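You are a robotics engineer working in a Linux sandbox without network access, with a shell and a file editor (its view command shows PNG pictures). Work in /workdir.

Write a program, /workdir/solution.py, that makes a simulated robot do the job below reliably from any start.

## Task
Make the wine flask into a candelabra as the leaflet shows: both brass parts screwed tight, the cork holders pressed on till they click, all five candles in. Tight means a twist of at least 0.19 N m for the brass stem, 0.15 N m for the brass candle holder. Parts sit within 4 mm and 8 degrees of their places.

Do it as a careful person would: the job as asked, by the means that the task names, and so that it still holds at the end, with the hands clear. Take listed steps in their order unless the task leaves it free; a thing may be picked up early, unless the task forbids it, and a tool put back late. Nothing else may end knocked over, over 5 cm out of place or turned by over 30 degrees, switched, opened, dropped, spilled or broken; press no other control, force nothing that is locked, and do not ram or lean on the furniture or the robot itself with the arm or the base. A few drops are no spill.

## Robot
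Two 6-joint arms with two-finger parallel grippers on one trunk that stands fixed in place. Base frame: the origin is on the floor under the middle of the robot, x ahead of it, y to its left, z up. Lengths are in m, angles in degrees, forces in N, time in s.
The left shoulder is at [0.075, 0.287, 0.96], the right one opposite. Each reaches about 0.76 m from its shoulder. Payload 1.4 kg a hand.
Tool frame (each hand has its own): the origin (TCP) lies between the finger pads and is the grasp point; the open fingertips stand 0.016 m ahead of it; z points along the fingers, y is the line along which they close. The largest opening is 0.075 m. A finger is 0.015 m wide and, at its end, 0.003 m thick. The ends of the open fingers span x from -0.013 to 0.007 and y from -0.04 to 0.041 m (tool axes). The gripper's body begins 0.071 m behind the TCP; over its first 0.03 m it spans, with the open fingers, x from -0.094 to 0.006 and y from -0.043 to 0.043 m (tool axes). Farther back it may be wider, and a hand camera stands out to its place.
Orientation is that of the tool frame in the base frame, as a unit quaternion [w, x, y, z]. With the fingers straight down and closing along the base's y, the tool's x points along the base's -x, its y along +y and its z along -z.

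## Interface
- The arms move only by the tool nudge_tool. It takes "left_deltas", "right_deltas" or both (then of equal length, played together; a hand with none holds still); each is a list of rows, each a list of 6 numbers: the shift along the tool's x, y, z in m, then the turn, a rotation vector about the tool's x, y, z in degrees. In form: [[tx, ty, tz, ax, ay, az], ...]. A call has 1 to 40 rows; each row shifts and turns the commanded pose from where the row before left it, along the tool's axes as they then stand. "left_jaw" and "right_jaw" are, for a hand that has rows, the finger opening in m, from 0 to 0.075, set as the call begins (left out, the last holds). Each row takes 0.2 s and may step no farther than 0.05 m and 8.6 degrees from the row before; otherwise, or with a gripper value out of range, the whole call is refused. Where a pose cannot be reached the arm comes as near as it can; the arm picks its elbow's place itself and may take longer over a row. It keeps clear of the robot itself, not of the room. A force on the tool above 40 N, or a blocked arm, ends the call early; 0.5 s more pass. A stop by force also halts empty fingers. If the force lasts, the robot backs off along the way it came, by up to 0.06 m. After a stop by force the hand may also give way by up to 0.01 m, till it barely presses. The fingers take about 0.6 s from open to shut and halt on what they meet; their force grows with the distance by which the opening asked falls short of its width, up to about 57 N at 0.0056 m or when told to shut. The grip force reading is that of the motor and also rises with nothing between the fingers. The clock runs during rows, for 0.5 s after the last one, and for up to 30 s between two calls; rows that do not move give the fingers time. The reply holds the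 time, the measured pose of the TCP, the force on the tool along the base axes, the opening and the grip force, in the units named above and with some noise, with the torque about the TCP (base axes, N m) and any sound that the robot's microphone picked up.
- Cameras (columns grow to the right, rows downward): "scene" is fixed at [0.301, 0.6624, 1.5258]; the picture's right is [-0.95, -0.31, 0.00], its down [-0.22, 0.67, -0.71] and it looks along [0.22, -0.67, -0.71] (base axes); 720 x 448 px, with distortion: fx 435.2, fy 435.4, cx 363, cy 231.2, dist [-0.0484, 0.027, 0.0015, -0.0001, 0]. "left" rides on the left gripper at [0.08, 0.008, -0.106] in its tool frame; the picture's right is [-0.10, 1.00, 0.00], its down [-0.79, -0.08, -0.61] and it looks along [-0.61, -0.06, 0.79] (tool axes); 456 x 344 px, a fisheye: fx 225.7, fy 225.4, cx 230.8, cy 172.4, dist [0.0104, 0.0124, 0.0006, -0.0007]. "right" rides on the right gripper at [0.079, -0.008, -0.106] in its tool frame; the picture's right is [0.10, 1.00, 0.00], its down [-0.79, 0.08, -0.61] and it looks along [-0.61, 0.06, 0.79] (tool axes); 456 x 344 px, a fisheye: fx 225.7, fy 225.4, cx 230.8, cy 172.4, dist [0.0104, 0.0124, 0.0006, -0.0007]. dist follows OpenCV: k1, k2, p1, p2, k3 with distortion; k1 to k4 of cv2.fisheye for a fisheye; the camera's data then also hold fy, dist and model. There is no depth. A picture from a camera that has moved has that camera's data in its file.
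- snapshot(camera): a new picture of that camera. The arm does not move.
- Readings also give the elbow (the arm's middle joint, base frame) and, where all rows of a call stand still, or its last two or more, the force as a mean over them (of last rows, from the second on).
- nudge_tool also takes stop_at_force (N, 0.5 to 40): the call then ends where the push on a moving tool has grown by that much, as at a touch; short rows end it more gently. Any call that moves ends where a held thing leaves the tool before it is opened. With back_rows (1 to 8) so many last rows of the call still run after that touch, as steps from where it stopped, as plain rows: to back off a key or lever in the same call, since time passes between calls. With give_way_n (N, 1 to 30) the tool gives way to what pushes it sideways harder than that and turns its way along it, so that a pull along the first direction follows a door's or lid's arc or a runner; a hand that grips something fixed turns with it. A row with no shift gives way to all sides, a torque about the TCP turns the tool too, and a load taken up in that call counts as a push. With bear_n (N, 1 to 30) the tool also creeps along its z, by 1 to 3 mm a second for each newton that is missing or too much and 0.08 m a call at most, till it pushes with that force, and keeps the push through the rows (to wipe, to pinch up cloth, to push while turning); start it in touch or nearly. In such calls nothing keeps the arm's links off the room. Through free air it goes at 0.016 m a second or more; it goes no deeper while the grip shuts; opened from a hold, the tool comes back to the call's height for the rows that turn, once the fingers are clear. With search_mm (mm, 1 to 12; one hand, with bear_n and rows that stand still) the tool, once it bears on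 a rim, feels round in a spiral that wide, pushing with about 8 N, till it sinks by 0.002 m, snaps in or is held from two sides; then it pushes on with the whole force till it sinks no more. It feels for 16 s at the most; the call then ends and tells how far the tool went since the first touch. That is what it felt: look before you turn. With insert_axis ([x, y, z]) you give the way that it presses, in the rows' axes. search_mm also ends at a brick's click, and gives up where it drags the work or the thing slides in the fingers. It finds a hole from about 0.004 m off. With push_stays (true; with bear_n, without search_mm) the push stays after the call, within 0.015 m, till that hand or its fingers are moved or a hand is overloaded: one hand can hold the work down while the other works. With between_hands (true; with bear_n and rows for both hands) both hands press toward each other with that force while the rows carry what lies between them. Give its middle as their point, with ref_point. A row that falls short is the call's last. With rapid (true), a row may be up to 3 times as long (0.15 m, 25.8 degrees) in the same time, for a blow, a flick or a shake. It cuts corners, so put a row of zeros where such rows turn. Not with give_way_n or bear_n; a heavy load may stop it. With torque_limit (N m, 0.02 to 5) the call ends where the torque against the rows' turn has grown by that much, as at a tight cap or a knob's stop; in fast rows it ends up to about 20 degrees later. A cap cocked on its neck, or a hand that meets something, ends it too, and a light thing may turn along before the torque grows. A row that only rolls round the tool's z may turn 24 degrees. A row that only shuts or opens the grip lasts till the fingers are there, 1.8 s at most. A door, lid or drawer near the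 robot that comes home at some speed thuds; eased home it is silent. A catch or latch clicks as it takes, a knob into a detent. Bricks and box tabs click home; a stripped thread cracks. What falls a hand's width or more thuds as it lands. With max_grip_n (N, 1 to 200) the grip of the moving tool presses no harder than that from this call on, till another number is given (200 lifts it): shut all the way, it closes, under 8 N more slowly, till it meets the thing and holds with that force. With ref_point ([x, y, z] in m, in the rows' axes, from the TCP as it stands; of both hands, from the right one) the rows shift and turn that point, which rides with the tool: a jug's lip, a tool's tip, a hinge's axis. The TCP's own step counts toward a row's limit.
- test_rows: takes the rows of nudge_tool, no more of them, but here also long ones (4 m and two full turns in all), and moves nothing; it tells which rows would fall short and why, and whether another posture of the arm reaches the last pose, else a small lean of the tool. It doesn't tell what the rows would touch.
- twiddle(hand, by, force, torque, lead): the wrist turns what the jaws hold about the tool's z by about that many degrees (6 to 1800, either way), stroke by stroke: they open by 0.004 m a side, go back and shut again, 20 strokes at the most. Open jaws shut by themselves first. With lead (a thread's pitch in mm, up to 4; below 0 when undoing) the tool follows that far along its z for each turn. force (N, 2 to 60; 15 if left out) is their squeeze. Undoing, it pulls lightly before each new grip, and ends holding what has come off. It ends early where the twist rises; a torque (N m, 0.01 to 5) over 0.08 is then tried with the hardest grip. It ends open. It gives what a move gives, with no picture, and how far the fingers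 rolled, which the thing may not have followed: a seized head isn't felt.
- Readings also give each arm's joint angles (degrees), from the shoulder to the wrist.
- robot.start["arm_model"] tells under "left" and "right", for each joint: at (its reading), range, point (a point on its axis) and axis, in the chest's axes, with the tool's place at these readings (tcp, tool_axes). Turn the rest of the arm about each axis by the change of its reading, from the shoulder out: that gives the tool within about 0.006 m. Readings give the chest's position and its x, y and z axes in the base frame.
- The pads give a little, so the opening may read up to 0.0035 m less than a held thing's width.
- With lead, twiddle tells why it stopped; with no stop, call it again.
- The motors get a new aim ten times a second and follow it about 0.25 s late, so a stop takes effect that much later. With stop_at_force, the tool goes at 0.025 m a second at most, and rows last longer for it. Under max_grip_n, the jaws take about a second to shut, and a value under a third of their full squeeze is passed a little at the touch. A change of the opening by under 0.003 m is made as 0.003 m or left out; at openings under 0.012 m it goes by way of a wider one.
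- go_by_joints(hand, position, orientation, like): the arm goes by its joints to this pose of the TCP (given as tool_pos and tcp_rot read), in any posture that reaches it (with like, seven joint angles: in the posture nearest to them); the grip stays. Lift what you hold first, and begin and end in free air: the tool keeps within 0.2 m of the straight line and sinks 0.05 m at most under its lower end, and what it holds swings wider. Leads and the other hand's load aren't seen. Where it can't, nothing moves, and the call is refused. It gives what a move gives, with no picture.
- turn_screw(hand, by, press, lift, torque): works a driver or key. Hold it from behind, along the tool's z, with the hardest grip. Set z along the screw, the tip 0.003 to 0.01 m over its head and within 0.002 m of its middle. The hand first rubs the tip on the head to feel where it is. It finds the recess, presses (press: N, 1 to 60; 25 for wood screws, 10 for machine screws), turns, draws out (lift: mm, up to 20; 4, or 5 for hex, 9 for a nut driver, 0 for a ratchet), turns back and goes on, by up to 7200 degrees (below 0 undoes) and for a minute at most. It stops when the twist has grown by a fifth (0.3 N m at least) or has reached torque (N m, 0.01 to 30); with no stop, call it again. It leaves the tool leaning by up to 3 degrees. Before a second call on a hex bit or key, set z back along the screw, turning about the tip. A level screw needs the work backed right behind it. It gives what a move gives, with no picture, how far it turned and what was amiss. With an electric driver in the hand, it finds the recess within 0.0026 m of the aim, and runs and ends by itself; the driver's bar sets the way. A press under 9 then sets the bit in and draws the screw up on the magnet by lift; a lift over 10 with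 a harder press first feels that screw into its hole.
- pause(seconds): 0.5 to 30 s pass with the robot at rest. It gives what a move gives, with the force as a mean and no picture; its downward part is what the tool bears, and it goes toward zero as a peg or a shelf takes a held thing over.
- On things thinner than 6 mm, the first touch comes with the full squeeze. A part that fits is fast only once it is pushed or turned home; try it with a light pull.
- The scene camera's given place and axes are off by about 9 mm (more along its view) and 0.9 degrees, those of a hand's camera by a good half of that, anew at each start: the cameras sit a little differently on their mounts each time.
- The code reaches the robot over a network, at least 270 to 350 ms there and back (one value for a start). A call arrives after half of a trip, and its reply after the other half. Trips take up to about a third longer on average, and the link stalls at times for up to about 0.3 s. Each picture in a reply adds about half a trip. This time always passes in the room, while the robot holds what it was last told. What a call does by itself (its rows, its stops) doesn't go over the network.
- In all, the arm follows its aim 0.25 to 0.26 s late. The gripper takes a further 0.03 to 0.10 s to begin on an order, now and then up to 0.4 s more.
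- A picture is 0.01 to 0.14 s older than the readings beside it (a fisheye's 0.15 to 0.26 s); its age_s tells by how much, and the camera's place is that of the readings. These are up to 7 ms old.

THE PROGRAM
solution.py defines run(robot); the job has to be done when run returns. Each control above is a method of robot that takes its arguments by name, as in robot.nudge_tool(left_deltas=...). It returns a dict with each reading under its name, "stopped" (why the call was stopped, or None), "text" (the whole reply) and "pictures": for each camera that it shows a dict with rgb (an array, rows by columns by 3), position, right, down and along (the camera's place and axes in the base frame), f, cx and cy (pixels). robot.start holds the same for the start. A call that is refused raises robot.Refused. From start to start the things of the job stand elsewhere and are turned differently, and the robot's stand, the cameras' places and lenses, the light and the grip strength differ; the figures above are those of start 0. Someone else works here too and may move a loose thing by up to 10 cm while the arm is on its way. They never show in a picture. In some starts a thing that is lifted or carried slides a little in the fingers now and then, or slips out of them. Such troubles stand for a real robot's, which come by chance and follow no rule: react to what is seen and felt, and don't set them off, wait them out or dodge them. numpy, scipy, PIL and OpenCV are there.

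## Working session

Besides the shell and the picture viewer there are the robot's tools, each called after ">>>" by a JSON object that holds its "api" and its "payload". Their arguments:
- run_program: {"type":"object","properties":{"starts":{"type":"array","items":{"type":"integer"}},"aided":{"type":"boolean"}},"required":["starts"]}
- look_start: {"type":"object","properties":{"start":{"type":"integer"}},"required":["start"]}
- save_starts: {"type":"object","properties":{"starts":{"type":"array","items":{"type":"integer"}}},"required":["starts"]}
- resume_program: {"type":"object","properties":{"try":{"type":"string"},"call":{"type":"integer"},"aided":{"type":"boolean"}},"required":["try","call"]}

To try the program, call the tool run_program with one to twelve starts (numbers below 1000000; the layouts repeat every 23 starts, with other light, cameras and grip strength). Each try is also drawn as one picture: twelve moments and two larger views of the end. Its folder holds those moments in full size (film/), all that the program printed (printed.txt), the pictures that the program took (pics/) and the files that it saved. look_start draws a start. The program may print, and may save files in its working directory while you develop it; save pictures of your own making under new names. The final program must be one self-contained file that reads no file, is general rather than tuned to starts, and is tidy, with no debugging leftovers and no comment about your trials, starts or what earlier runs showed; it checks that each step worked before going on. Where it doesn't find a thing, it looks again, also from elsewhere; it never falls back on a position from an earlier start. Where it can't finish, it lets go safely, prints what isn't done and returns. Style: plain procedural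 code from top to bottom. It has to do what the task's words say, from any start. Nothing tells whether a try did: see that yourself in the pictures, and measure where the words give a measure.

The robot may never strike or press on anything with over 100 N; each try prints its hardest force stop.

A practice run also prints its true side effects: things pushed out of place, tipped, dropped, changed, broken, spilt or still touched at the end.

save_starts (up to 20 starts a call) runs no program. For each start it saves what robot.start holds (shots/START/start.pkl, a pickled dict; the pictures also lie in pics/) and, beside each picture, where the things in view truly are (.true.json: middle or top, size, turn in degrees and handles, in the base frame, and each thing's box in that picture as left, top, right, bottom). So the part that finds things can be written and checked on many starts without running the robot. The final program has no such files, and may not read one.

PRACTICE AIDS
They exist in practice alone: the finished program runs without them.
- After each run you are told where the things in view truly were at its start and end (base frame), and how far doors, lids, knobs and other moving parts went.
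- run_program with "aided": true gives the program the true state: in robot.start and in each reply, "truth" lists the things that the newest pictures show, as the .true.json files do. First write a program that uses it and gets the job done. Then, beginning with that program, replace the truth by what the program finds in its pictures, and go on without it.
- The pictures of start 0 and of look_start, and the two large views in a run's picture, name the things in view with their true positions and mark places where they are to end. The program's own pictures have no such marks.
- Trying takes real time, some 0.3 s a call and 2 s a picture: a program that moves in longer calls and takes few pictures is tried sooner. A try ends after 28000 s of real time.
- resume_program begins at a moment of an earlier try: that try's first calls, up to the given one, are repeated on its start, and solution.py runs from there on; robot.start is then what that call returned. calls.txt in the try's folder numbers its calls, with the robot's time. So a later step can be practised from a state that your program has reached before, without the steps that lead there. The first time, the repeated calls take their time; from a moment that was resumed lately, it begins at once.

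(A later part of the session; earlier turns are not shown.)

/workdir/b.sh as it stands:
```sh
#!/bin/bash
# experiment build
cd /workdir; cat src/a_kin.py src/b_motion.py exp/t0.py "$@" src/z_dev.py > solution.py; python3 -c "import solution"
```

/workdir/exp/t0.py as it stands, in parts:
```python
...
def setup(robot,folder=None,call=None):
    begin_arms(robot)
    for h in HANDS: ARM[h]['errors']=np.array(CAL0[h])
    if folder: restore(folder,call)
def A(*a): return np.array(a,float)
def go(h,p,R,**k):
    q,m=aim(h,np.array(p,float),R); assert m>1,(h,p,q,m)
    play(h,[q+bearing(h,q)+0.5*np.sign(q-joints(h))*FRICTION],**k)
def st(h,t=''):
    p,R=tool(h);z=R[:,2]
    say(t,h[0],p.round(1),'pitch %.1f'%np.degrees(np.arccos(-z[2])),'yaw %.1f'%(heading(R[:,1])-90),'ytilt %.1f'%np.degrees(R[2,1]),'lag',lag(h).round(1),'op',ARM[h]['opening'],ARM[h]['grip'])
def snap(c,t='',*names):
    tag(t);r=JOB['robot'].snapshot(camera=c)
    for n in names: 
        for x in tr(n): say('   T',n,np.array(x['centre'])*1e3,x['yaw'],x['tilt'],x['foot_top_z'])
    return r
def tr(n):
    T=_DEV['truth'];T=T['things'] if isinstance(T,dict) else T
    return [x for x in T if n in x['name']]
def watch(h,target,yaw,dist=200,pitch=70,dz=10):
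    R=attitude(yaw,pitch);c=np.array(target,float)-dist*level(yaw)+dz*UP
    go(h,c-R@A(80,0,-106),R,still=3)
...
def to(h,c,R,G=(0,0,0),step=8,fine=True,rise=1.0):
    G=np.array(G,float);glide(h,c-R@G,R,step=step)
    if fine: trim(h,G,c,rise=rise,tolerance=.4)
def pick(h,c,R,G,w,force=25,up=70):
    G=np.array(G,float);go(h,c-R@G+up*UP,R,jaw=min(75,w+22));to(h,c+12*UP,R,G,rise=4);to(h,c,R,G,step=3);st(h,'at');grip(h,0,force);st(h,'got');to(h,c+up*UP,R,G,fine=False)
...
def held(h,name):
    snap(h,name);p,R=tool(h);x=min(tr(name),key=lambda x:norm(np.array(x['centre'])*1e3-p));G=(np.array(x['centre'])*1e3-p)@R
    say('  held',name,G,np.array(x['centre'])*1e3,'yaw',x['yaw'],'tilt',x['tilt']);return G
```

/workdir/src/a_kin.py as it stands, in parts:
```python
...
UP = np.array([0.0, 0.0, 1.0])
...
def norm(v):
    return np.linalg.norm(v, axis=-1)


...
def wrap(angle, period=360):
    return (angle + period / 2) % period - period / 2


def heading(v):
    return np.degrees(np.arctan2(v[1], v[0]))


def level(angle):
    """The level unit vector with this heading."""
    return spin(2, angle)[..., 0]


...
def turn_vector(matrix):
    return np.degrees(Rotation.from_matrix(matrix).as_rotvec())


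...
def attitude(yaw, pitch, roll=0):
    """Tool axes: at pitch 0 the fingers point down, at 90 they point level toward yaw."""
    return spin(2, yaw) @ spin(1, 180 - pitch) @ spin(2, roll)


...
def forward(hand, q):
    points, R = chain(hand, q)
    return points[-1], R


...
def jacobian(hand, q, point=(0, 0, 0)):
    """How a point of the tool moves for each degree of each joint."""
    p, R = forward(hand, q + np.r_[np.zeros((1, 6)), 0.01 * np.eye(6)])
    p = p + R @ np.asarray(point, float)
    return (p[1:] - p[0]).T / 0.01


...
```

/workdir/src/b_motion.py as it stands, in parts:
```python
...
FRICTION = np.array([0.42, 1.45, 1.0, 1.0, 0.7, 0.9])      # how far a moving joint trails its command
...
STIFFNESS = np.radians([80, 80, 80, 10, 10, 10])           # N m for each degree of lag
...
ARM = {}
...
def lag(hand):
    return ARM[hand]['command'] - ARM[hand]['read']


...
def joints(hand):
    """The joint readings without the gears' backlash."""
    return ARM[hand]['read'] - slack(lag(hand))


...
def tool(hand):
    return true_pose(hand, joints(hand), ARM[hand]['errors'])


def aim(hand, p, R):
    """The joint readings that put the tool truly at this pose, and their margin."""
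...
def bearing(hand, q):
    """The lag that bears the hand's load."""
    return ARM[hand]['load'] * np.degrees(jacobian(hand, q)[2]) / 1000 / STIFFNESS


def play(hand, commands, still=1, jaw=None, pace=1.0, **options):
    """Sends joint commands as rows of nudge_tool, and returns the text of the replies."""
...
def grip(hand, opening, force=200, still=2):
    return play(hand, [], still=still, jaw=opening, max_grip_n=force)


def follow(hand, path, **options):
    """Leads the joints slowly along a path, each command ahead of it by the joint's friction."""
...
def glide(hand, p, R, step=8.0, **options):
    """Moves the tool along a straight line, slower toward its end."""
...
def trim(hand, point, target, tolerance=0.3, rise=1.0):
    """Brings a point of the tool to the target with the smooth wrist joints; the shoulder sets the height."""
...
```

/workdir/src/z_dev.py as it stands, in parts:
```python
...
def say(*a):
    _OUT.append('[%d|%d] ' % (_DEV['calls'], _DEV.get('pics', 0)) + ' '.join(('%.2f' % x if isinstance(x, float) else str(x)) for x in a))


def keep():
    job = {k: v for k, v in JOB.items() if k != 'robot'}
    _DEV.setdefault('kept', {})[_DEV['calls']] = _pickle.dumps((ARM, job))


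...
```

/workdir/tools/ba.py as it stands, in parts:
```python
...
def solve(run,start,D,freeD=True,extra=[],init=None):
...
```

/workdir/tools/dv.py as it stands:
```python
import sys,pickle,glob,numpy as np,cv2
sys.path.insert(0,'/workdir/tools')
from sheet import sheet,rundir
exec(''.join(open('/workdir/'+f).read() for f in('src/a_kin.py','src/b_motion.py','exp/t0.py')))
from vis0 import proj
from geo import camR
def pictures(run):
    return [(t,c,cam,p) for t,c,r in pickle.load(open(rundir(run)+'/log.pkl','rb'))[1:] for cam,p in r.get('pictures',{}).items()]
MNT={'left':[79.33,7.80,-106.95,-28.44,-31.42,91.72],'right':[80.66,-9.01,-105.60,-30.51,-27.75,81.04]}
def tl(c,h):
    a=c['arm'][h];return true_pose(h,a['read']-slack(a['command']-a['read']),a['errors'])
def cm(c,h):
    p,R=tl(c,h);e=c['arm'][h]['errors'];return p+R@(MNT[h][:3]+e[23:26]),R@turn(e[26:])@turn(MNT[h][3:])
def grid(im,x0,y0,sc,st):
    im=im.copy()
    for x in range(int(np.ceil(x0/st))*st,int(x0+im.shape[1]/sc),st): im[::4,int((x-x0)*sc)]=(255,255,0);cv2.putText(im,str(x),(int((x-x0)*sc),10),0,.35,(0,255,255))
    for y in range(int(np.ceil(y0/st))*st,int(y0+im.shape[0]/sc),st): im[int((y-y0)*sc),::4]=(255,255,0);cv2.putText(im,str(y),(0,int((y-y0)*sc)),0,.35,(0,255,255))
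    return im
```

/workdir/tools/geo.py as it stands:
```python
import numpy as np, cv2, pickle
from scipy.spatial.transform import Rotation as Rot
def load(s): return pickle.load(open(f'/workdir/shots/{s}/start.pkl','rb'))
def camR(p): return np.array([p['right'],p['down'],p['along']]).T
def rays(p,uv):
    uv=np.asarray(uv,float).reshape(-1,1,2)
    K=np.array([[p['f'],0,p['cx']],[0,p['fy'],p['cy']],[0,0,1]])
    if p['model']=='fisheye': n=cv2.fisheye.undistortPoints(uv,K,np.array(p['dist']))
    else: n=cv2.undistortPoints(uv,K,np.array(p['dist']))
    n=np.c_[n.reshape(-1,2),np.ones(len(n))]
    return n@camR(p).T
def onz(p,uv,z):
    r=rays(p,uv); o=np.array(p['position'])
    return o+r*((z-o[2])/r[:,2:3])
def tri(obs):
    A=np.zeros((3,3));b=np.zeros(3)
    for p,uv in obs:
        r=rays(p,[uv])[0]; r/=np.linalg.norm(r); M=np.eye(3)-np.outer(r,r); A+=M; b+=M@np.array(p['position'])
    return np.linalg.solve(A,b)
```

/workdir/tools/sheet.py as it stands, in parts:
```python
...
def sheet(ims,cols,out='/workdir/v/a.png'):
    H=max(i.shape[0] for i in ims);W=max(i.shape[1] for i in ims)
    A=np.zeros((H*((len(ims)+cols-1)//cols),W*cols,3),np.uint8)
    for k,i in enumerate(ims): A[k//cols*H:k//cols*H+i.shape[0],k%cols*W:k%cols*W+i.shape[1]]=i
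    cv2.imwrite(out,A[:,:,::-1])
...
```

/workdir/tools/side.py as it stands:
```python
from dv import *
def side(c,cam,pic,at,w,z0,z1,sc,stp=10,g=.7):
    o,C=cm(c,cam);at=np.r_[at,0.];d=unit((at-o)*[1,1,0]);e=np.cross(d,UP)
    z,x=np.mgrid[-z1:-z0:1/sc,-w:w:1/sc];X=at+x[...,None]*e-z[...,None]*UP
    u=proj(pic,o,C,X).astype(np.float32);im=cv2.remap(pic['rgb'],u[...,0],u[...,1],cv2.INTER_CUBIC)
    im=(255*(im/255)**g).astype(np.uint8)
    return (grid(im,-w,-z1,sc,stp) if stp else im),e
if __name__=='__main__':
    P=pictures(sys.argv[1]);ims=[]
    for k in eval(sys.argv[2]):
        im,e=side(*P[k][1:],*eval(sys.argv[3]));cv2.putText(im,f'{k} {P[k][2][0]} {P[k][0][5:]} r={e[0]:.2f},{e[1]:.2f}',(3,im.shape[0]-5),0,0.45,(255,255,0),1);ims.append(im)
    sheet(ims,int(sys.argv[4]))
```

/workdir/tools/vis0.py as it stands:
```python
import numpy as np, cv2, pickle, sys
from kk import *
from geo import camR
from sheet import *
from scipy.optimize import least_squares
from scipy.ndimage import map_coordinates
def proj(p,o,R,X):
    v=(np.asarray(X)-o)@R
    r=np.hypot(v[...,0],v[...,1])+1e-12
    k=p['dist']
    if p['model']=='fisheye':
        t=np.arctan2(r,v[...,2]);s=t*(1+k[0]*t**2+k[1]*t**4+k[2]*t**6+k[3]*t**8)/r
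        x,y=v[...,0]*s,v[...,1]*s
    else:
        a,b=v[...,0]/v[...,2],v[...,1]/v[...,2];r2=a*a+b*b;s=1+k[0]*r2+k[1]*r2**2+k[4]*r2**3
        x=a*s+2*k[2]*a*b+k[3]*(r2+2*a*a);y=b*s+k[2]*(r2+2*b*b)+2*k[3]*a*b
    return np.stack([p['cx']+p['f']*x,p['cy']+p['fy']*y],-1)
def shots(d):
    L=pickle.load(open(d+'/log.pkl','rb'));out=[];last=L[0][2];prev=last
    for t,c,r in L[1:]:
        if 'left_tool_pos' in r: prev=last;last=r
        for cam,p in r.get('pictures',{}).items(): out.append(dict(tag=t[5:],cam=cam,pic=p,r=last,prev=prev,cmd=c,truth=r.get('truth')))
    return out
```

```bash
cd /workdir && cat >> exp/t0.py <<'E'
def twist(h,G):
    q=joints(h);p,R=forward(h,q+np.r_[np.zeros((1,6)),0.01*np.eye(6)])
    J=np.r_[np.degrees(jacobian(h,q,G))/1000,turn_vector(R[1:]@R[0].T).T/0.01]
    return np.linalg.solve(J.T,lag(h)*STIFFNESS)
def swing(h,c,G,P,y1,step=6):
    y0=wrap(heading(tool(h)[1][:,1])-90)
    Q=[aim(h,c-attitude(y,P)@G,attitude(y,P)) for y in np.linspace(y0,y1,int(abs(y1-y0)/step)+2)[1:]];assert min(m for q,m in Q)>1
    follow(h,[q for q,m in Q])
E
cat > exp/t3.py <<'E'
def run(robot):
    setup(robot,'010_start0',94)
    h='right';P=30
    watch('left',[405,0,945],-49,dist=290,pitch=55,dz=25)
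    glide(h,A(380,-25,970),attitude(41,45));glide(h,A(405,-2,975),attitude(41,P))
    G=A(-1,0,6);c=A(408.7,0.3,944)
    for k in range(10):
        swing(h,c,G,P,86);trim(h,G,c)
        grip(h,0,25)
        for y in (56,26,-4):
            swing(h,c,G,P,y);st(h,y);w=twist(h,G);say('    W',w)
            if w[5]<-.7: break
        grip(h,50);snap('left','','stem');keep()
        if w[5]<-.7: break
E
./b.sh exp/t3.py
```

```text
(no output)
```

>>> {"api": "resume_program", "payload": {"try": "010_start0", "call": 94, "aided": true}}

```text
start 0: the program ran to its end; ended at 220 s after 14 calls; force stops 0; side effects: none; picture: runs/011_start0/film.png
truly, at the start (base frame, m): copper drip pan middle [0.374, -0.107, 0.745], turned -138.0 degrees; wooden bead middle [0.416, 0.035, 0.752], turned 34.0 degrees; dark arm middle [0.676, 0.232, 0.753], turned 75.0 degrees; pale arm middle [0.478, 0.315, 0.753], turned -13.0 degrees; tin drip dish middle [0.434, 0.115, 0.744], turned -112.0 degrees; red candle middle [0.588, -0.328, 0.787], turned -126.0 degrees; tin drip dish middle [0.565, 0.098, 0.744], turned -101.0 degrees; red candle middle [0.567, -0.357, 0.787], turned -126.0 degrees; tin drip dish middle [0.507, -0.015, 0.744], turned 17.0 degrees; red candle middle [0.545, -0.386, 0.787], turned -126.0 degrees; tin drip dish middle [0.522, 0.201, 0.744], turned 104.0 degrees; red candle middle [0.524, -0.415, 0.787], turned -126.0 degrees; tin drip dish middle [0.46, -0.09, 0.744], turned 11.0 degrees; white candle middle [0.503, -0.444, 0.787], turned -126.0 degrees; brass stem middle [0.401, -0.23, 0.758], turned -12.0 degrees; brass candle holder middle [0.571, 0.027, 0.754], turned -132.0 degrees
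truly, at the end (base frame, m): copper drip pan middle [0.374, -0.107, 0.745], turned -138.0 degrees; wooden bead middle [0.4, 0.209, 0.752], turned 54.0 degrees; dark arm middle [0.676, 0.232, 0.753], turned 75.0 degrees; pale arm middle [0.478, 0.315, 0.753], turned -13.0 degrees; tin drip dish middle [0.434, 0.115, 0.744], turned -112.0 degrees; red candle middle [0.588, -0.328, 0.787], turned -126.0 degrees; tin drip dish middle [0.565, 0.098, 0.744], turned -101.0 degrees; red candle middle [0.567, -0.357, 0.787], turned -126.0 degrees; tin drip dish middle [0.507, -0.015, 0.744], turned 17.0 degrees; red candle middle [0.545, -0.386, 0.787], turned -126.0 degrees; tin drip dish middle [0.522, 0.201, 0.744], turned 104.0 degrees; red candle middle [0.524, -0.415, 0.787], turned -126.0 degrees; tin drip dish middle [0.433, -0.076, 0.744], turned 26.0 degrees; white candle middle [0.503, -0.444, 0.787], turned -126.0 degrees; brass stem middle [0.409, 0.0, 0.969], turned 177.0 degrees; brass candle holder middle [0.571, 0.027, 0.754], turned -132.0 degrees
```

```bash
cd /workdir && ls runs | tail -1; cat runs/011*/say.txt; ./py tools/sheet.py 11 all 0.8 5 "(100,0,360,220)"
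```

```text
011_start0
[106|0] 56 r [407.1  -3.7 948.5] pitch 30.6 yaw 56.2 ytilt -0.3 lag [ 0.5 -1.2  0.7 -0.1  1.   1.2] op 35.60 21.30
[106|0]     W [-11.63  -5.29  -2.76   1.6   -2.78  -0.84]
[108|1]    T stem [409.   0. 969.] 177.00 0 [0.928, 1.01]
[108|1] real 15.35 cpu 0.25
1
```

View /workdir/v/a.png

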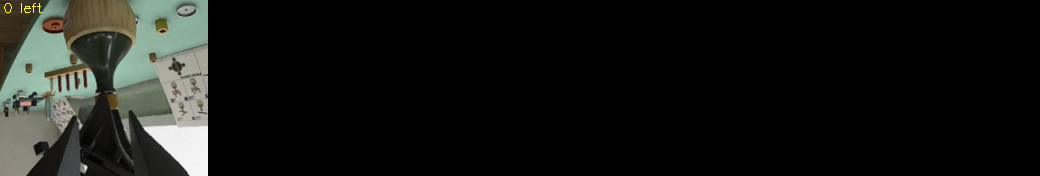

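```bash
cd /workdir && python3 - <<'E'
s=open('exp/t3.py').read()
s=s.replace(";w=twist(h,G);say('    W',w)","").replace("w[5]<-.7","lag(h)[5]>5").replace('range(10)','range(9)')
open('exp/t3.py','w').write(s)
E
./b.sh exp/t3.py
```

```text
(no output)
```

>>> {"api": "resume_program", "payload": {"try": "010_start0", "call": 94, "aided": true}}

```text
start 0: the program ran to its end; ended at 434 s after 120 calls; force stops 0; side effects: none; picture: runs/012_start0/film.png
truly, at the start (base frame, m): copper drip pan middle [0.374, -0.107, 0.745], turned -138.0 degrees; wooden bead middle [0.416, 0.035, 0.752], turned 34.0 degrees; dark arm middle [0.676, 0.232, 0.753], turned 75.0 degrees; pale arm middle [0.478, 0.315, 0.753], turned -13.0 degrees; tin drip dish middle [0.434, 0.115, 0.744], turned -112.0 degrees; red candle middle [0.588, -0.328, 0.787], turned -126.0 degrees; tin drip dish middle [0.565, 0.098, 0.744], turned -101.0 degrees; red candle middle [0.567, -0.357, 0.787], turned -126.0 degrees; tin drip dish middle [0.507, -0.015, 0.744], turned 17.0 degrees; red candle middle [0.545, -0.386, 0.787], turned -126.0 degrees; tin drip dish middle [0.522, 0.201, 0.744], turned 104.0 degrees; red candle middle [0.524, -0.415, 0.787], turned -126.0 degrees; tin drip dish middle [0.46, -0.09, 0.744], turned 11.0 degrees; white candle middle [0.503, -0.444, 0.787], turned -126.0 degrees; brass stem middle [0.401, -0.23, 0.758], turned -12.0 degrees; brass candle holder middle [0.571, 0.027, 0.754], turned -132.0 degrees
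truly, at the end (base frame, m): copper drip pan middle [0.374, -0.107, 0.745], turned -138.0 degrees; wooden bead middle [0.4, 0.209, 0.752], turned 54.0 degrees; dark arm middle [0.676, 0.232, 0.753], turned 75.0 degrees; pale arm middle [0.478, 0.315, 0.753], turned -13.0 degrees; tin drip dish middle [0.434, 0.115, 0.744], turned -112.0 degrees; red candle middle [0.588, -0.328, 0.787], turned -126.0 degrees; tin drip dish middle [0.565, 0.098, 0.744], turned -101.0 degrees; red candle middle [0.567, -0.357, 0.787], turned -126.0 degrees; tin drip dish middle [0.507, -0.015, 0.744], turned 17.0 degrees; red candle middle [0.545, -0.386, 0.787], turned -126.0 degrees; tin drip dish middle [0.522, 0.201, 0.744], turned 104.0 degrees; red candle middle [0.524, -0.415, 0.787], turned -126.0 degrees; tin drip dish middle [0.433, -0.076, 0.744], turned 26.0 degrees; white candle middle [0.503, -0.444, 0.787], turned -126.0 degrees; brass stem middle [0.399, 0.007, 0.965], turned -134.0 degrees; brass candle holder middle [0.571, 0.027, 0.754], turned -132.0 degrees
```

```bash
cd /workdir && cat runs/012*/say.txt; ./py tools/sheet.py 12 all 1 5 "(130,0,330,160)"
```

```text
[106|0] 56 r [407.1  -3.7 948.5] pitch 30.6 yaw 56.2 ytilt -0.3 lag [ 0.5 -1.2  0.7 -0.1  1.   1.2] op 35.60 21.30
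[107|0] 26 r [405.7  -2.2 947.9] pitch 30.4 yaw 26.6 ytilt -0.2 lag [ 0.5  1.7 -1.8  1.5  1.   1.8] op 35.60 21.60
[108|0] -4 r [405.2  -0.3 947.5] pitch 30.0 yaw -4.1 ytilt -0.3 lag [ 0.6  1.5 -1.5  1.2  0.8  1.4] op 35.60 21.50
[110|1]    T stem [409.   0. 969.] 117.00 0 [0.928, 1.01]
[119|1] 56 r [408.6  -1.3 950.7] pitch 31.2 yaw 56.1 ytilt -0.4 lag [ 0.4 -1.2  0.9  0.2  1.1  1.1] op 35.60 22.80
[120|1] 26 r [408.   -0.8 950.2] pitch 31.0 yaw 26.0 ytilt -0.3 lag [ 0.4  1.6 -1.5  1.6  0.7  1.3] op 35.60 22.50
[121|1] -4 r [407.8  -0.8 949.5] pitch 31.0 yaw -4.1 ytilt -0.1 lag [ 0.5  1.8 -1.8  2.2  0.2  1.6] op 35.60 22.20
[123|2]    T stem [409.   0. 968.] 26.00 0 [0.927, 1.009]
[132|2] 56 r [407.8  -2.8 949.9] pitch 30.8 yaw 56.2 ytilt -0.2 lag [ 0.6 -1.2  0.9 -0.1  1.2  1.3] op 35.60 20.50
[133|2] 26 r [406.6  -1.5 949.3] pitch 31.0 yaw 26.1 ytilt -0.2 lag [ 0.5  2.  -2.2  2.   0.8  1.5] op 35.60 21.50
[134|2] -4 r [406.3  -0.3 948.9] pitch 30.3 yaw -4.0 ytilt -0.1 lag [ 0.6  1.9 -1.7  1.7  0.6  1.7] op 35.70 21.40
[136|3]    T stem [409.   0. 967.] -65.00 0 [0.926, 1.008]
[145|3] 56 r [406.7  -3.8 948.7] pitch 30.7 yaw 55.9 ytilt -0.2 lag [ 0.5 -1.2  0.5 -0.2  1.   1.2] op 35.60 22.70
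[146|3] 26 r [405.4  -2.  948.1] pitch 30.3 yaw 26.3 ytilt -0.2 lag [ 0.4  1.8 -1.6  1.5  0.9  1.6] op 35.60 22.50
[147|3] -4 r [404.6  -0.3 947.8] pitch 30.0 yaw -3.8 ytilt -0.1 lag [ 0.5  1.8 -1.8  1.5  1.   1.7] op 35.60 22.20
[149|4]    T stem [409.   0. 967.] -156.00 0 [0.926, 1.008]
[158|4] 56 r [407.3  -3.3 949.3] pitch 30.8 yaw 56.1 ytilt -0.3 lag [ 0.5 -1.2  0.6 -0.1  1.1  1.3] op 35.50 22.10
[159|4] 26 r [406.2  -1.7 948.5] pitch 30.5 yaw 26.3 ytilt -0.3 lag [ 0.4  1.6 -1.5  1.5  0.9  1.7] op 35.50 22.30
[160|4] -4 r [405.5  -0.3 948.6] pitch 30.7 yaw -3.7 ytilt -0.0 lag [ 0.4  2.1 -2.4  2.3  0.6  1.9] op 35.60 22.60
[162|5]    T stem [409.   0. 966.] 113.00 0 [0.925, 1.007]
[171|5] 56 r [406.4  -4.2 948.4] pitch 30.4 yaw 56.6 ytilt -0.6 lag [ 0.4 -1.3  0.5 -0.5  0.8  1.8] op 35.50 22.40
[172|5] 26 r [404.9  -2.5 947.8] pitch 30.4 yaw 26.4 ytilt -0.3 lag [ 0.3  2.1 -2.   1.7  0.7  1.9] op 35.50 22.70
[173|5] -4 r [403.9  -0.2 947.4] pitch 29.7 yaw -2.6 ytilt -0.3 lag [ 0.4  2.1 -2.   1.8  1.3  2.9] op 35.70 23.30
[175|6]    T stem [409.   0. 965.] 27.00 0 [0.924, 1.006]
[184|6] 56 r [404.7  -7.5 947.6] pitch 29.9 yaw 56.9 ytilt -0.5 lag [ 0.5 -1.1  0.2 -1.   1.1  2.5] op 35.10 23.00
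[185|6] 26 r [407.9  -5.6 947.7] pitch 30.6 yaw 25.5 ytilt -0.4 lag [ 0.8  1.9 -2.   2.3  0.5  1.6] op 34.60 22.30
[186|6] -4 r [393.4  -3.4 947.1] pitch 27.6 yaw -2.3 ytilt -1.2 lag [ 0.5  2.2 -1.9 -0.5  2.1  2.6] op 34.80 23.60
[188|7]    T stem [392.  -3. 965.] -16.00 0 [0.924, 1.006]
[197|7] 56 r [401.7   2.5 946.9] pitch 30.7 yaw 58.8 ytilt 0.5 lag [ 0.3 -1.6  0.6 -0.6  2.2  3.3] op 35.20 24.10
[198|7] 26 r [407.5  -4.2 946.1] pitch 30.4 yaw 26.8 ytilt -0.3 lag [ 0.8  2.  -2.1  2.2  1.2  2.8] op 35.30 25.10
[199|7] -4 r [397.4  -3.6 945.5] pitch 28.6 yaw -3.7 ytilt -1.1 lag [ 0.5  2.2 -2.1  0.1  1.5  1.6] op 35.60 26.00
[201|8]    T stem [397.  -3. 965.] -91.00 0 [0.924, 1.006]
[210|8] 56 r [397.7  -3.9 948.6] pitch 29.5 yaw 57.7 ytilt 0.6 lag [ 0.4 -1.   0.4 -1.5  1.6  2.3] op 35.10 23.10
[211|8] 26 r [396.9  -3.  948.2] pitch 28.9 yaw 28.0 ytilt -0.0 lag [ 0.2  2.1 -1.8  0.6  2.   2.9] op 34.70 20.50
[212|8] -4 r [397.4   5.9 947.7] pitch 28.9 yaw -1.2 ytilt 0.4 lag [-0.1  2.3 -2.2  1.3  3.   3.3] op 34.90 24.10
[214|9]    T stem [399.   7. 965.] -134.00 0 [0.924, 1.006]
[214|9] real 161.23 cpu 0.81
9
```

View /workdir/v/a.png

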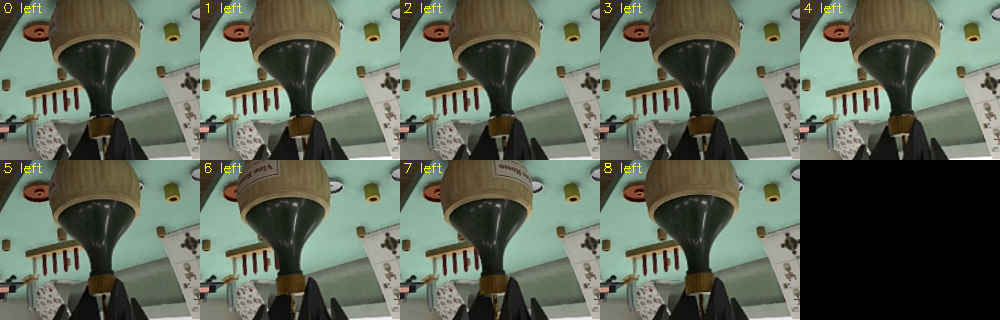

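```bash
cd /workdir && python3 - <<'E'
s=open('exp/t0.py').read()
a=s.index('def twist');b=s.index('def swing')
s=s[:a]+'''def twist(h,G,way=-1):
    q=joints(h);p,R=forward(h,q+np.r_[np.zeros((1,6)),0.01*np.eye(6)])
    J=np.r_[np.degrees(jacobian(h,q,G))/1000,turn_vector(R[1:]@R[0].T).T/0.01]
    v=np.linalg.solve(J,[0,0,0,0,0,way]);tau=(lag(h)-bearing(h,q)-FRICTION*np.tanh(v*20))*STIFFNESS
    Pm=np.diag([3,3,6,.1,.1,1.])**2;N=np.diag(FRICTION*STIFFNESS*[.4,.6,.6,.5,.2,.15])**2
    return Pm@J@np.linalg.solve(J.T@Pm@J+N,tau)
'''+s[b:]
open('exp/t0.py','w').write(s)
E
cat > exp/t3.py <<'E'
def run(robot):
    setup(robot,'012_start0',162)
    h='right';P=30
    G=A(-1,0,6);c=A(406.7,-1,941)
    for k,ys in enumerate(((56,36,26,16,10,5,0,-5),(80,75,70,65,60,55,50,45,40,35))):
        swing(h,c,G,P,86);trim(h,G,c)
        grip(h,0,200);ARM[h]['load']=-15-15*k
        for y in ys:
            swing(h,c,G,P,y,3);snap('left');x=tr('stem')[0];p,R=tool(h)
            say(y,'%.1f'%wrap(heading(R[:,1])-90),'stem',x['centre'],x['yaw'],x['tilt'],p.round(1),'lag',lag(h).round(1),'tw',twist(h,G)[5],ARM[h]['opening'])
        ARM[h]['load']=0;play(h,[joints(h)],pace=.2)
        grip(h,50);snap('left','','stem');keep()
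E
./b.sh exp/t3.py
```

```text
(no output)
```

>>> {"api": "resume_program", "payload": {"try": "012_start0", "call": 162, "aided": true}}

```text
start 0: the program ran to its end; ended at 409 s after 53 calls; force stops 0; side effects: wc stem is still touched; picture: runs/013_start0/film.png
truly, at the start (base frame, m): copper drip pan middle [0.374, -0.107, 0.745], turned -138.0 degrees; wooden bead middle [0.416, 0.035, 0.752], turned 34.0 degrees; dark arm middle [0.676, 0.232, 0.753], turned 75.0 degrees; pale arm middle [0.478, 0.315, 0.753], turned -13.0 degrees; tin drip dish middle [0.434, 0.115, 0.744], turned -112.0 degrees; red candle middle [0.588, -0.328, 0.787], turned -126.0 degrees; tin drip dish middle [0.565, 0.098, 0.744], turned -101.0 degrees; red candle middle [0.567, -0.357, 0.787], turned -126.0 degrees; tin drip dish middle [0.507, -0.015, 0.744], turned 17.0 degrees; red candle middle [0.545, -0.386, 0.787], turned -126.0 degrees; tin drip dish middle [0.522, 0.201, 0.744], turned 104.0 degrees; red candle middle [0.524, -0.415, 0.787], turned -126.0 degrees; tin drip dish middle [0.46, -0.09, 0.744], turned 11.0 degrees; white candle middle [0.503, -0.444, 0.787], turned -126.0 degrees; brass stem middle [0.401, -0.23, 0.758], turned -12.0 degrees; brass candle holder middle [0.571, 0.027, 0.754], turned -132.0 degrees
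truly, at the end (base frame, m): copper drip pan middle [0.374, -0.107, 0.745], turned -138.0 degrees; wooden bead middle [0.4, 0.209, 0.752], turned 54.0 degrees; dark arm middle [0.676, 0.232, 0.753], turned 75.0 degrees; pale arm middle [0.478, 0.315, 0.753], turned -13.0 degrees; tin drip dish middle [0.434, 0.115, 0.744], turned -112.0 degrees; red candle middle [0.588, -0.328, 0.787], turned -126.0 degrees; tin drip dish middle [0.565, 0.098, 0.744], turned -101.0 degrees; red candle middle [0.567, -0.357, 0.787], turned -126.0 degrees; tin drip dish middle [0.507, -0.015, 0.744], turned 17.0 degrees; red candle middle [0.545, -0.386, 0.787], turned -126.0 degrees; tin drip dish middle [0.522, 0.201, 0.744], turned 104.0 degrees; red candle middle [0.524, -0.415, 0.787], turned -126.0 degrees; tin drip dish middle [0.433, -0.076, 0.744], turned 26.0 degrees; white candle middle [0.503, -0.444, 0.787], turned -126.0 degrees; brass stem middle [0.404, -0.007, 0.965], turned 5.0 degrees; brass candle holder middle [0.571, 0.027, 0.754], turned -132.0 degrees
```

```bash
cd /workdir && cat runs/013*/say.txt; cat > /tmp/a.py <<'E'
from dv import *
P=pictures(13);ims=[]
for t,c,cam,pic in P:
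    o,C=cm(c,cam);z,a=np.mgrid[812:790:-.8,40:220:.2];X=A(406,-1,0)+64*level(a)+z[...,None]*UP
    u=proj(pic,o,C,X).astype(np.float32);ims.append(cv2.remap(pic['rgb'],u[...,0],u[...,1],cv2.INTER_CUBIC))
sheet(ims,1)
E
./py /tmp/a.py
```

```text
[172|1] 56 56.4 stem [0.409, 0.0, 0.966] 82.00 0 [405.9  -6.2 944.2] lag [0.4 3.5 3.2 6.2 2.3 1.5] tw -0.14 35.20
[174|2] 36 36.4 stem [0.409, 0.0, 0.965] 62.00 0 [403.9  -5.6 944. ] lag [0.3 3.6 1.5 7.7 0.6 1.9] tw -0.18 35.20
[176|3] 26 26.2 stem [0.409, 0.0, 0.965] 52.00 0 [403.5  -4.8 943. ] lag [ 0.2  5.9  1.6  7.5 -0.5  1.9] tw -0.14 35.20
[178|4] 16 17.1 stem [0.409, 0.0, 0.965] 43.00 0 [403.4  -4.3 943.4] lag [ 0.3  5.7  1.6  7.  -0.5  2.7] tw -0.33 35.20
[180|5] 10 11.1 stem [0.409, 0.0, 0.965] 37.00 0 [403.3  -3.5 943.4] lag [ 0.3  5.5  1.6  6.6 -0.8  2.7] tw -0.34 35.20
[182|6] 5 6.4 stem [0.409, 0.0, 0.965] 32.00 0 [403.3  -3.3 943.2] lag [ 0.4  5.5  1.1  6.7 -0.9  3.1] tw -0.43 35.20
[184|7] 0 1.1 stem [0.409, 0.0, 0.965] 27.00 0 [403.   -2.9 943.4] lag [ 0.4  5.4  1.2  6.4 -1.2  2.7] tw -0.37 35.20
[186|8] -5 -3.1 stem [0.409, 0.0, 0.965] 26.00 0 [403.1  -2.3 943.1] lag [ 0.4  5.   1.5  5.8 -1.2  3.6] tw -0.55 35.30
[189|9]    T stem [409.   0. 965.] 26.00 0 [0.924, 1.006]
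[194|10] 80 80.8 stem [0.409, 0.0, 0.965] 26.00 0 [406.2  -8.6 936.3] lag [0.5 7.7 6.2 7.9 7.1 1.4] tw -0.21 35.10
[196|11] 75 75.8 stem [0.409, 0.0, 0.965] 26.00 0 [405.9  -7.7 935.9] lag [0.4 7.3 5.8 9.1 5.9 1.8] tw -0.24 34.80
[198|12] 70 71.7 stem [0.409, 0.0, 0.965] 26.00 0 [405.6  -7.5 935.4] lag [ 0.5  7.2  5.1 10.6  5.8  2.8] tw -0.44 34.50
[200|13] 65 68.7 stem [0.409, -0.001, 0.965] 25.00 0 [405.5  -8.  935.1] lag [ 0.7  7.   5.1 11.3  5.9  5. ] tw -0.86 34.60
[202|14] 60 63.1 stem [0.409, -0.002, 0.965] 21.00 0 [405.1  -9.4 934.5] lag [ 0.7  6.9  5.1 11.8  4.9  4.7] tw -0.78 34.60
[204|15] 55 58.5 stem [0.408, -0.004, 0.965] 16.00 0 [404.  -10.7 934.4] lag [ 0.9  6.5  5.5 11.5  4.3  5.2] tw -0.87 34.60
[206|16] 50 53.1 stem [0.406, -0.006, 0.965] 11.00 0 [402.2 -12.4 934.6] lag [ 0.9  6.7  5.2 11.7  3.4  4.8] tw -0.79 34.60
[208|17] 45 48.5 stem [0.405, -0.007, 0.965] 7.00 0 [401.1 -13.2 934.1] lag [ 0.9  6.7  5.2 11.8  2.6  5.3] tw -0.86 34.70
[210|18] 40 42.9 stem [0.404, -0.007, 0.965] 5.00 0 [399.8 -14.  933.3] lag [ 0.9  6.8  5.  11.9  1.6  4.7] tw -0.73 35.00
[212|19] 35 37.4 stem [0.404, -0.007, 0.965] 5.00 0 [399.2 -13.9 924.8] lag [ 1.  10.   5.2 11.8  0.8  4.2] tw -0.62 35.20
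[215|20]    T stem [404.  -7. 965.] 5.00 0 [0.924, 1.006]
[215|20] real 76.61 cpu 0.63
```

View /workdir/v/a.png

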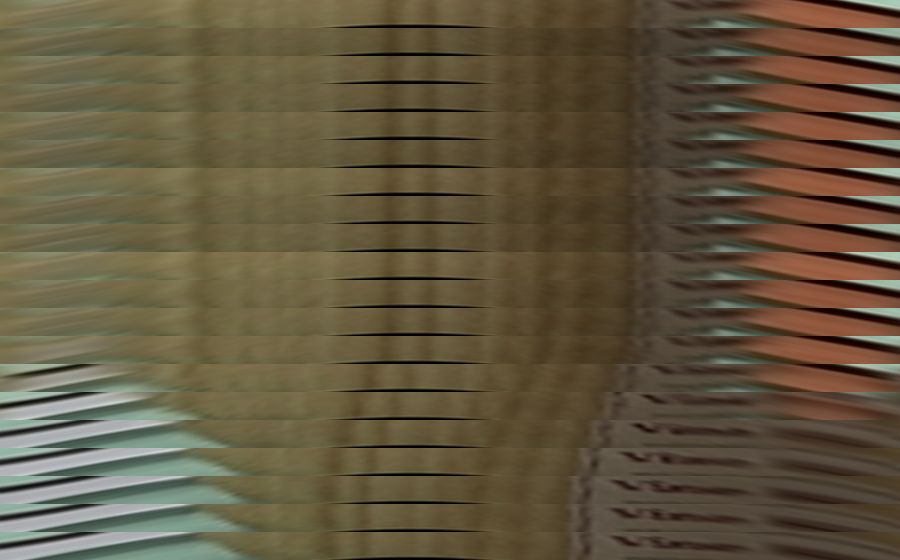

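```bash
cd /workdir && cat >> exp/t0.py <<'E'
def dip(h,G,dz):
    q=joints(h);J=jacobian(h,q,G);n=int(abs(dz)/1.5)+2
    follow(h,[q+np.eye(6)[1]*dz/J[2,1]*s for s in np.linspace(0,1,n)[1:]])
def pt(h,G): p,R=tool(h);return p+R@G
E
cat > exp/t4.py <<'E'
def run(robot):
    setup(robot,'013_start0',189)
    h='right';P=38
    glide(h,A(406,-2,1035),attitude(20,38));go(h,[330,-170,950],attitude(60,P))
    G=A(0,0,11)
    pick(h,A(374,-107,749.5),attitude(72,P),G,58,25,up=30);to(h,A(350,-150,900),attitude(72,P),fine=False)
    R=attitude(41,P);go(h,[350,-100,1040],R);go(h,[403,-4,1040],R);watch('left',[409,0,1006],-49,dist=215,dz=5)
    G=held(h,'pan')+A(0,0,-5)@R;keep()
    top=A(409,0,1006)
    for d in (0,1,2,3,-1.5):
        to(h,top+3*UP+d*level(131),R,G,step=3);a=pt(h,G);snap(h,str(d));snap('left',str(d),'pan')
        dip(h,G,-10);say(d,a-top,pt(h,G)-top,lag(h).round(1));snap('left','','pan')
        to(h,top+8*UP,R,G,step=3,fine=False)
    keep()
E
./b.sh exp/t4.py
```

```text
(no output)
```

>>> {"api": "resume_program", "payload": {"try": "013_start0", "call": 189, "aided": true}}

```text
start 0: the program ran to its end; ended at 741 s after 105 calls; force stops 0; side effects: none; picture: runs/014_start0/film.png
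truly, at the start (base frame, m): copper drip pan middle [0.374, -0.107, 0.745], turned -138.0 degrees; wooden bead middle [0.416, 0.035, 0.752], turned 34.0 degrees; dark arm middle [0.676, 0.232, 0.753], turned 75.0 degrees; pale arm middle [0.478, 0.315, 0.753], turned -13.0 degrees; tin drip dish middle [0.434, 0.115, 0.744], turned -112.0 degrees; red candle middle [0.588, -0.328, 0.787], turned -126.0 degrees; tin drip dish middle [0.565, 0.098, 0.744], turned -101.0 degrees; red candle middle [0.567, -0.357, 0.787], turned -126.0 degrees; tin drip dish middle [0.507, -0.015, 0.744], turned 17.0 degrees; red candle middle [0.545, -0.386, 0.787], turned -126.0 degrees; tin drip dish middle [0.522, 0.201, 0.744], turned 104.0 degrees; red candle middle [0.524, -0.415, 0.787], turned -126.0 degrees; tin drip dish middle [0.46, -0.09, 0.744], turned 11.0 degrees; white candle middle [0.503, -0.444, 0.787], turned -126.0 degrees; brass stem middle [0.401, -0.23, 0.758], turned -12.0 degrees; brass candle holder middle [0.571, 0.027, 0.754], turned -132.0 degrees
truly, at the end (base frame, m): copper drip pan middle [0.396, -0.196, 0.745], turned -138.0 degrees; wooden bead middle [0.4, 0.209, 0.752], turned 54.0 degrees; dark arm middle [0.676, 0.232, 0.753], turned 75.0 degrees; pale arm middle [0.478, 0.315, 0.753], turned -13.0 degrees; tin drip dish middle [0.434, 0.115, 0.744], turned -112.0 degrees; red candle middle [0.588, -0.328, 0.787], turned -126.0 degrees; tin drip dish middle [0.565, 0.098, 0.744], turned -101.0 degrees; red candle middle [0.567, -0.357, 0.787], turned -126.0 degrees; tin drip dish middle [0.507, -0.015, 0.744], turned 17.0 degrees; red candle middle [0.545, -0.386, 0.787], turned -126.0 degrees; tin drip dish middle [0.522, 0.201,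 0.744], turned 104.0 degrees; red candle middle [0.524, -0.415, 0.787], turned -126.0 degrees; tin drip dish middle [0.433, -0.076, 0.744], turned 26.0 degrees; white candle middle [0.503, -0.444, 0.787], turned -126.0 degrees; brass stem middle [0.409, 0.0, 0.965], turned 26.0 degrees; brass candle holder middle [0.571, 0.027, 0.754], turned -132.0 degrees
```

```bash
cd /workdir && cat runs/014*/say.txt; ./py tools/side.py 14 "[1,4,7,10,13,2,5,8,11,14,3,6,9,12,15]" "(409,0),35,975,1030,4" 5
```

```text
[206|0] at r [ 372.  -113.3  759.3] pitch 38.5 yaw 72.1 ytilt 0.8 lag [ 0.1  1.3 -0.3 -1.3 -0.2  0.3] op 75.00 0.10
[207|0] got r [ 371.9 -113.1  759.2] pitch 38.5 yaw 72.2 ytilt 0.7 lag [ 0.1  1.4 -0.4 -1.2 -0.3  0.2] op 0.00 0.10
[213|1]   held pan [ 280.42 -138.34  153.9 ] [ 396. -196.  745.] yaw -138.00 tilt 0
[225|3]    T pan [ 396. -196.  745.] -138.00 0 [0.74, 0.75]
[226|3] 0 [0.14 3.37 6.34] [ 1.8   6.93 -8.49] [ 0.4 -1.4  2.6 -1.7 -0.2 -0.4]
[227|4]    T pan [ 396. -196.  745.] -138.00 0 [0.74, 0.75]
[241|6]    T pan [ 396. -196.  745.] -138.00 0 [0.74, 0.75]
[242|6] 1 [-2.12 -2.52  5.93] [  0.28   1.48 -18.38] [ 0.1  3.6 -8.8  3.2  0.2 -0.3]
[243|7]    T pan [ 396. -196.  745.] -138.00 0 [0.74, 0.75]
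[257|9]    T pan [ 396. -196.  745.] -138.00 0 [0.74, 0.75]
[258|9] 2 [-5.32 -5.78  3.95] [ -9.19 -11.16 -12.73] [ 0.3  1.1 -2.2  1.   0.7 -0.2]
[259|10]    T pan [ 396. -196.  745.] -138.00 0 [0.74, 0.75]
[273|12]    T pan [ 396. -196.  745.] -138.00 0 [0.74, 0.75]
[274|12] 3 [-5.44 -2.71  9.34] [-7.53 -7.43 -9.42] [ 0.3  2.3 -2.8  1.4  0.7  0. ]
[275|13]    T pan [ 396. -196.  745.] -138.00 0 [0.74, 0.75]
[289|15]    T pan [ 396. -196.  745.] -138.00 0 [0.74, 0.75]
[290|15] -1.50 [  0.67  -1.68 -23.25] [  2.88   1.96 -21.27] [ 0.3  2.4 -3.   0.8  1.1 -0.3]
[291|16]    T pan [ 396. -196.  745.] -138.00 0 [0.74, 0.75]
[294|16] real 142.54 cpu 1.24
```

View /workdir/v/a.png

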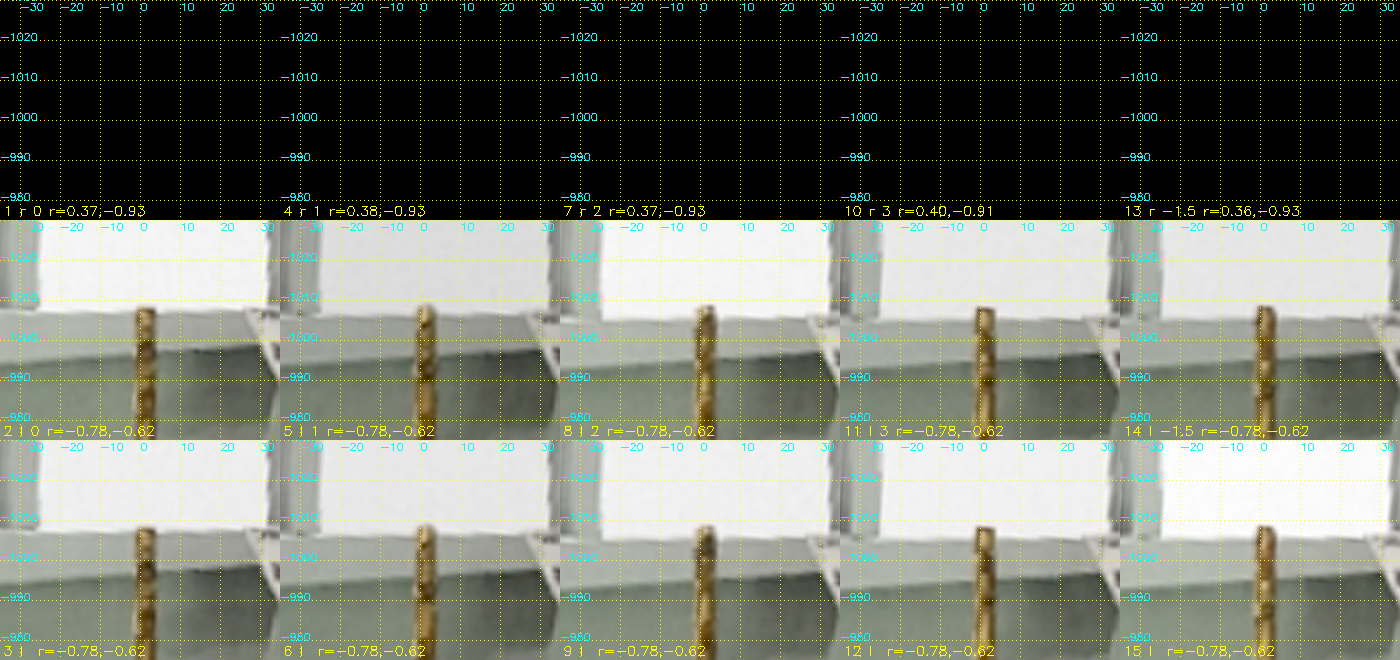

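```bash
cd /workdir && cat >> exp/t0.py <<'E'
def where(h,name,c):
    snap(h,name);x=min(tr(name),key=lambda x:norm(np.array(x['centre'][:2])*1e3-c[:2]));return np.array(x['centre'])*1e3,x['yaw']
def fetch(h,name,c,R,G,w,force=25,up=70,off=(0,0)):
    G=np.array(G,float)
    for k in range(3):
        go(h,c-R@G+45*UP,R,jaw=min(75,w+22));n=np.r_[where(h,name,c)[0][:2]+off,c[2]];d=norm(n-c);c=n
        if d<10: break
    to(h,c+12*UP,R,G,rise=4);to(h,c,R,G,step=3);grip(h,0,force);st(h,'got');assert ARM[h]['opening']>5;to(h,c+up*UP,R,G,fine=False)
E
python3 - <<'E'
s=open('/workdir/exp/t4.py').read()
s=s.replace("pick(h,A(374","fetch(h,'pan',A(374").replace("A(350,-150,900)","A(360,-180,900)")
open('/workdir/exp/t4.py','w').write(s)
E
./b.sh exp/t4.py
```

```text
(no output)
```

>>> {"api": "resume_program", "payload": {"try": "013_start0", "call": 189, "aided": true}}

```text
start 0: the program ran to its end; ended at 524 s after 86 calls; force stops 0; side effects: wc pan is still touched; picture: runs/015_start0/film.png
truly, at the start (base frame, m): copper drip pan middle [0.374, -0.107, 0.745], turned -138.0 degrees; wooden bead middle [0.416, 0.035, 0.752], turned 34.0 degrees; dark arm middle [0.676, 0.232, 0.753], turned 75.0 degrees; pale arm middle [0.478, 0.315, 0.753], turned -13.0 degrees; tin drip dish middle [0.434, 0.115, 0.744], turned -112.0 degrees; red candle middle [0.588, -0.328, 0.787], turned -126.0 degrees; tin drip dish middle [0.565, 0.098, 0.744], turned -101.0 degrees; red candle middle [0.567, -0.357, 0.787], turned -126.0 degrees; tin drip dish middle [0.507, -0.015, 0.744], turned 17.0 degrees; red candle middle [0.545, -0.386, 0.787], turned -126.0 degrees; tin drip dish middle [0.522, 0.201, 0.744], turned 104.0 degrees; red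 candle middle [0.524, -0.415, 0.787], turned -126.0 degrees; tin drip dish middle [0.46, -0.09, 0.744], turned 11.0 degrees; white candle middle [0.503, -0.444, 0.787], turned -126.0 degrees; brass stem middle [0.401, -0.23, 0.758], turned -12.0 degrees; brass candle holder middle [0.571, 0.027, 0.754], turned -132.0 degrees
truly, at the end (base frame, m): copper drip pan middle [0.408, -0.001, 1.008], turned -169.0 degrees; wooden bead middle [0.4, 0.209, 0.752], turned 54.0 degrees; dark arm middle [0.676, 0.232, 0.753], turned 75.0 degrees; pale arm middle [0.478, 0.315, 0.753], turned -13.0 degrees; tin drip dish middle [0.434, 0.115, 0.744], turned -112.0 degrees; red candle middle [0.588, -0.328, 0.787], turned -126.0 degrees; tin drip dish middle [0.565, 0.098, 0.744], turned -101.0 degrees; red candle middle [0.567, -0.357, 0.787], turned -126.0 degrees; tin drip dish middle [0.507, -0.015, 0.744], turned 17.0 degrees; red candle middle [0.545, -0.386, 0.787], turned -126.0 degrees; tin drip dish middle [0.522, 0.201, 0.744], turned 104.0 degrees; red candle middle [0.524, -0.415, 0.787], turned -126.0 degrees; tin drip dish middle [0.433, -0.076, 0.744], turned 26.0 degrees; white candle middle [0.503, -0.444, 0.787], turned -126.0 degrees; brass stem middle [0.409, 0.0, 0.965], turned 27.0 degrees; brass candle holder middle [0.571, 0.027, 0.754], turned -132.0 degrees
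```

```bash
cd /workdir && cat runs/015*/say.txt; n=$(./py tools/sheet.py 15 [0] 1 1); ./py tools/side.py 15 "[$n-16+k for k in [1,4,7,10,13,2,5,8,11,14,3,6,9,12,15]]" "(409,0),35,975,1030,4" 5
```

```text
[210|2] got r [ 393.7 -203.2  758.1] pitch 38.8 yaw 72.3 ytilt 0.2 lag [ 0.1  0.6 -0.4 -1.4 -1.2  0.2] op 57.10 20.80
[216|3]   held pan [ 8.43  0.64 15.08] [ 403.   -6. 1017.] yaw -170.00 tilt 2
[225|5]    T pan [ 409.    0. 1013.] -170.00 1 [1.008, 1.019]
[226|5] 0 [-0.16 -0.48  2.4 ] [ 0.58 -0.24 -0.85] [ 0.1  2.4 -0.4 -1.2  0.7  0.3]
[227|6]    T pan [ 410.    0. 1011.] -170.00 1 [1.005, 1.016]
[237|8]    T pan [ 408.    2. 1011.] -170.00 1 [1.006, 1.017]
[238|8] 1 [-1.41  0.8   0.33] [-0.23  1.82 -0.23] [ 0.   2.7  0.  -1.  -0.4  0.3]
[239|9]    T pan [ 409.    2. 1011.] -170.00 0 [1.006, 1.017]
[249|11]    T pan [ 407.    2. 1014.] -170.00 1 [1.008, 1.019]
[250|11] 2 [-2.47  1.81  2.79] [-2.82  0.33 -0.35] [ 0.1  2.6 -0.2  0.7  0.5  0.3]
[251|12]    T pan [ 406.    1. 1011.] -170.00 1 [1.006, 1.017]
[261|14]    T pan [ 405.    2. 1014.] -170.00 2 [1.007, 1.021]
[262|14] 3 [-3.56  0.76  2.87] [-2.57  2.31 -0.77] [ 0.1  3.1  0.1 -0.6  0.1  0.3]
[263|15]    T pan [ 406.    3. 1011.] -170.00 2 [1.005, 1.017]
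[272|17]    T pan [ 409.    0. 1015.] -170.00 2 [1.009, 1.022]
[273|17] -1.50 [ 0.83 -1.05  3.87] [ 1.98 -0.33 -0.54] [ 0.1  2.3  0.1 -1.1  0.8  0.3]
[274|18]    T pan [ 411.    1. 1011.] -170.00 2 [1.005, 1.017]
[275|18] real 102.45 cpu 0.74
```

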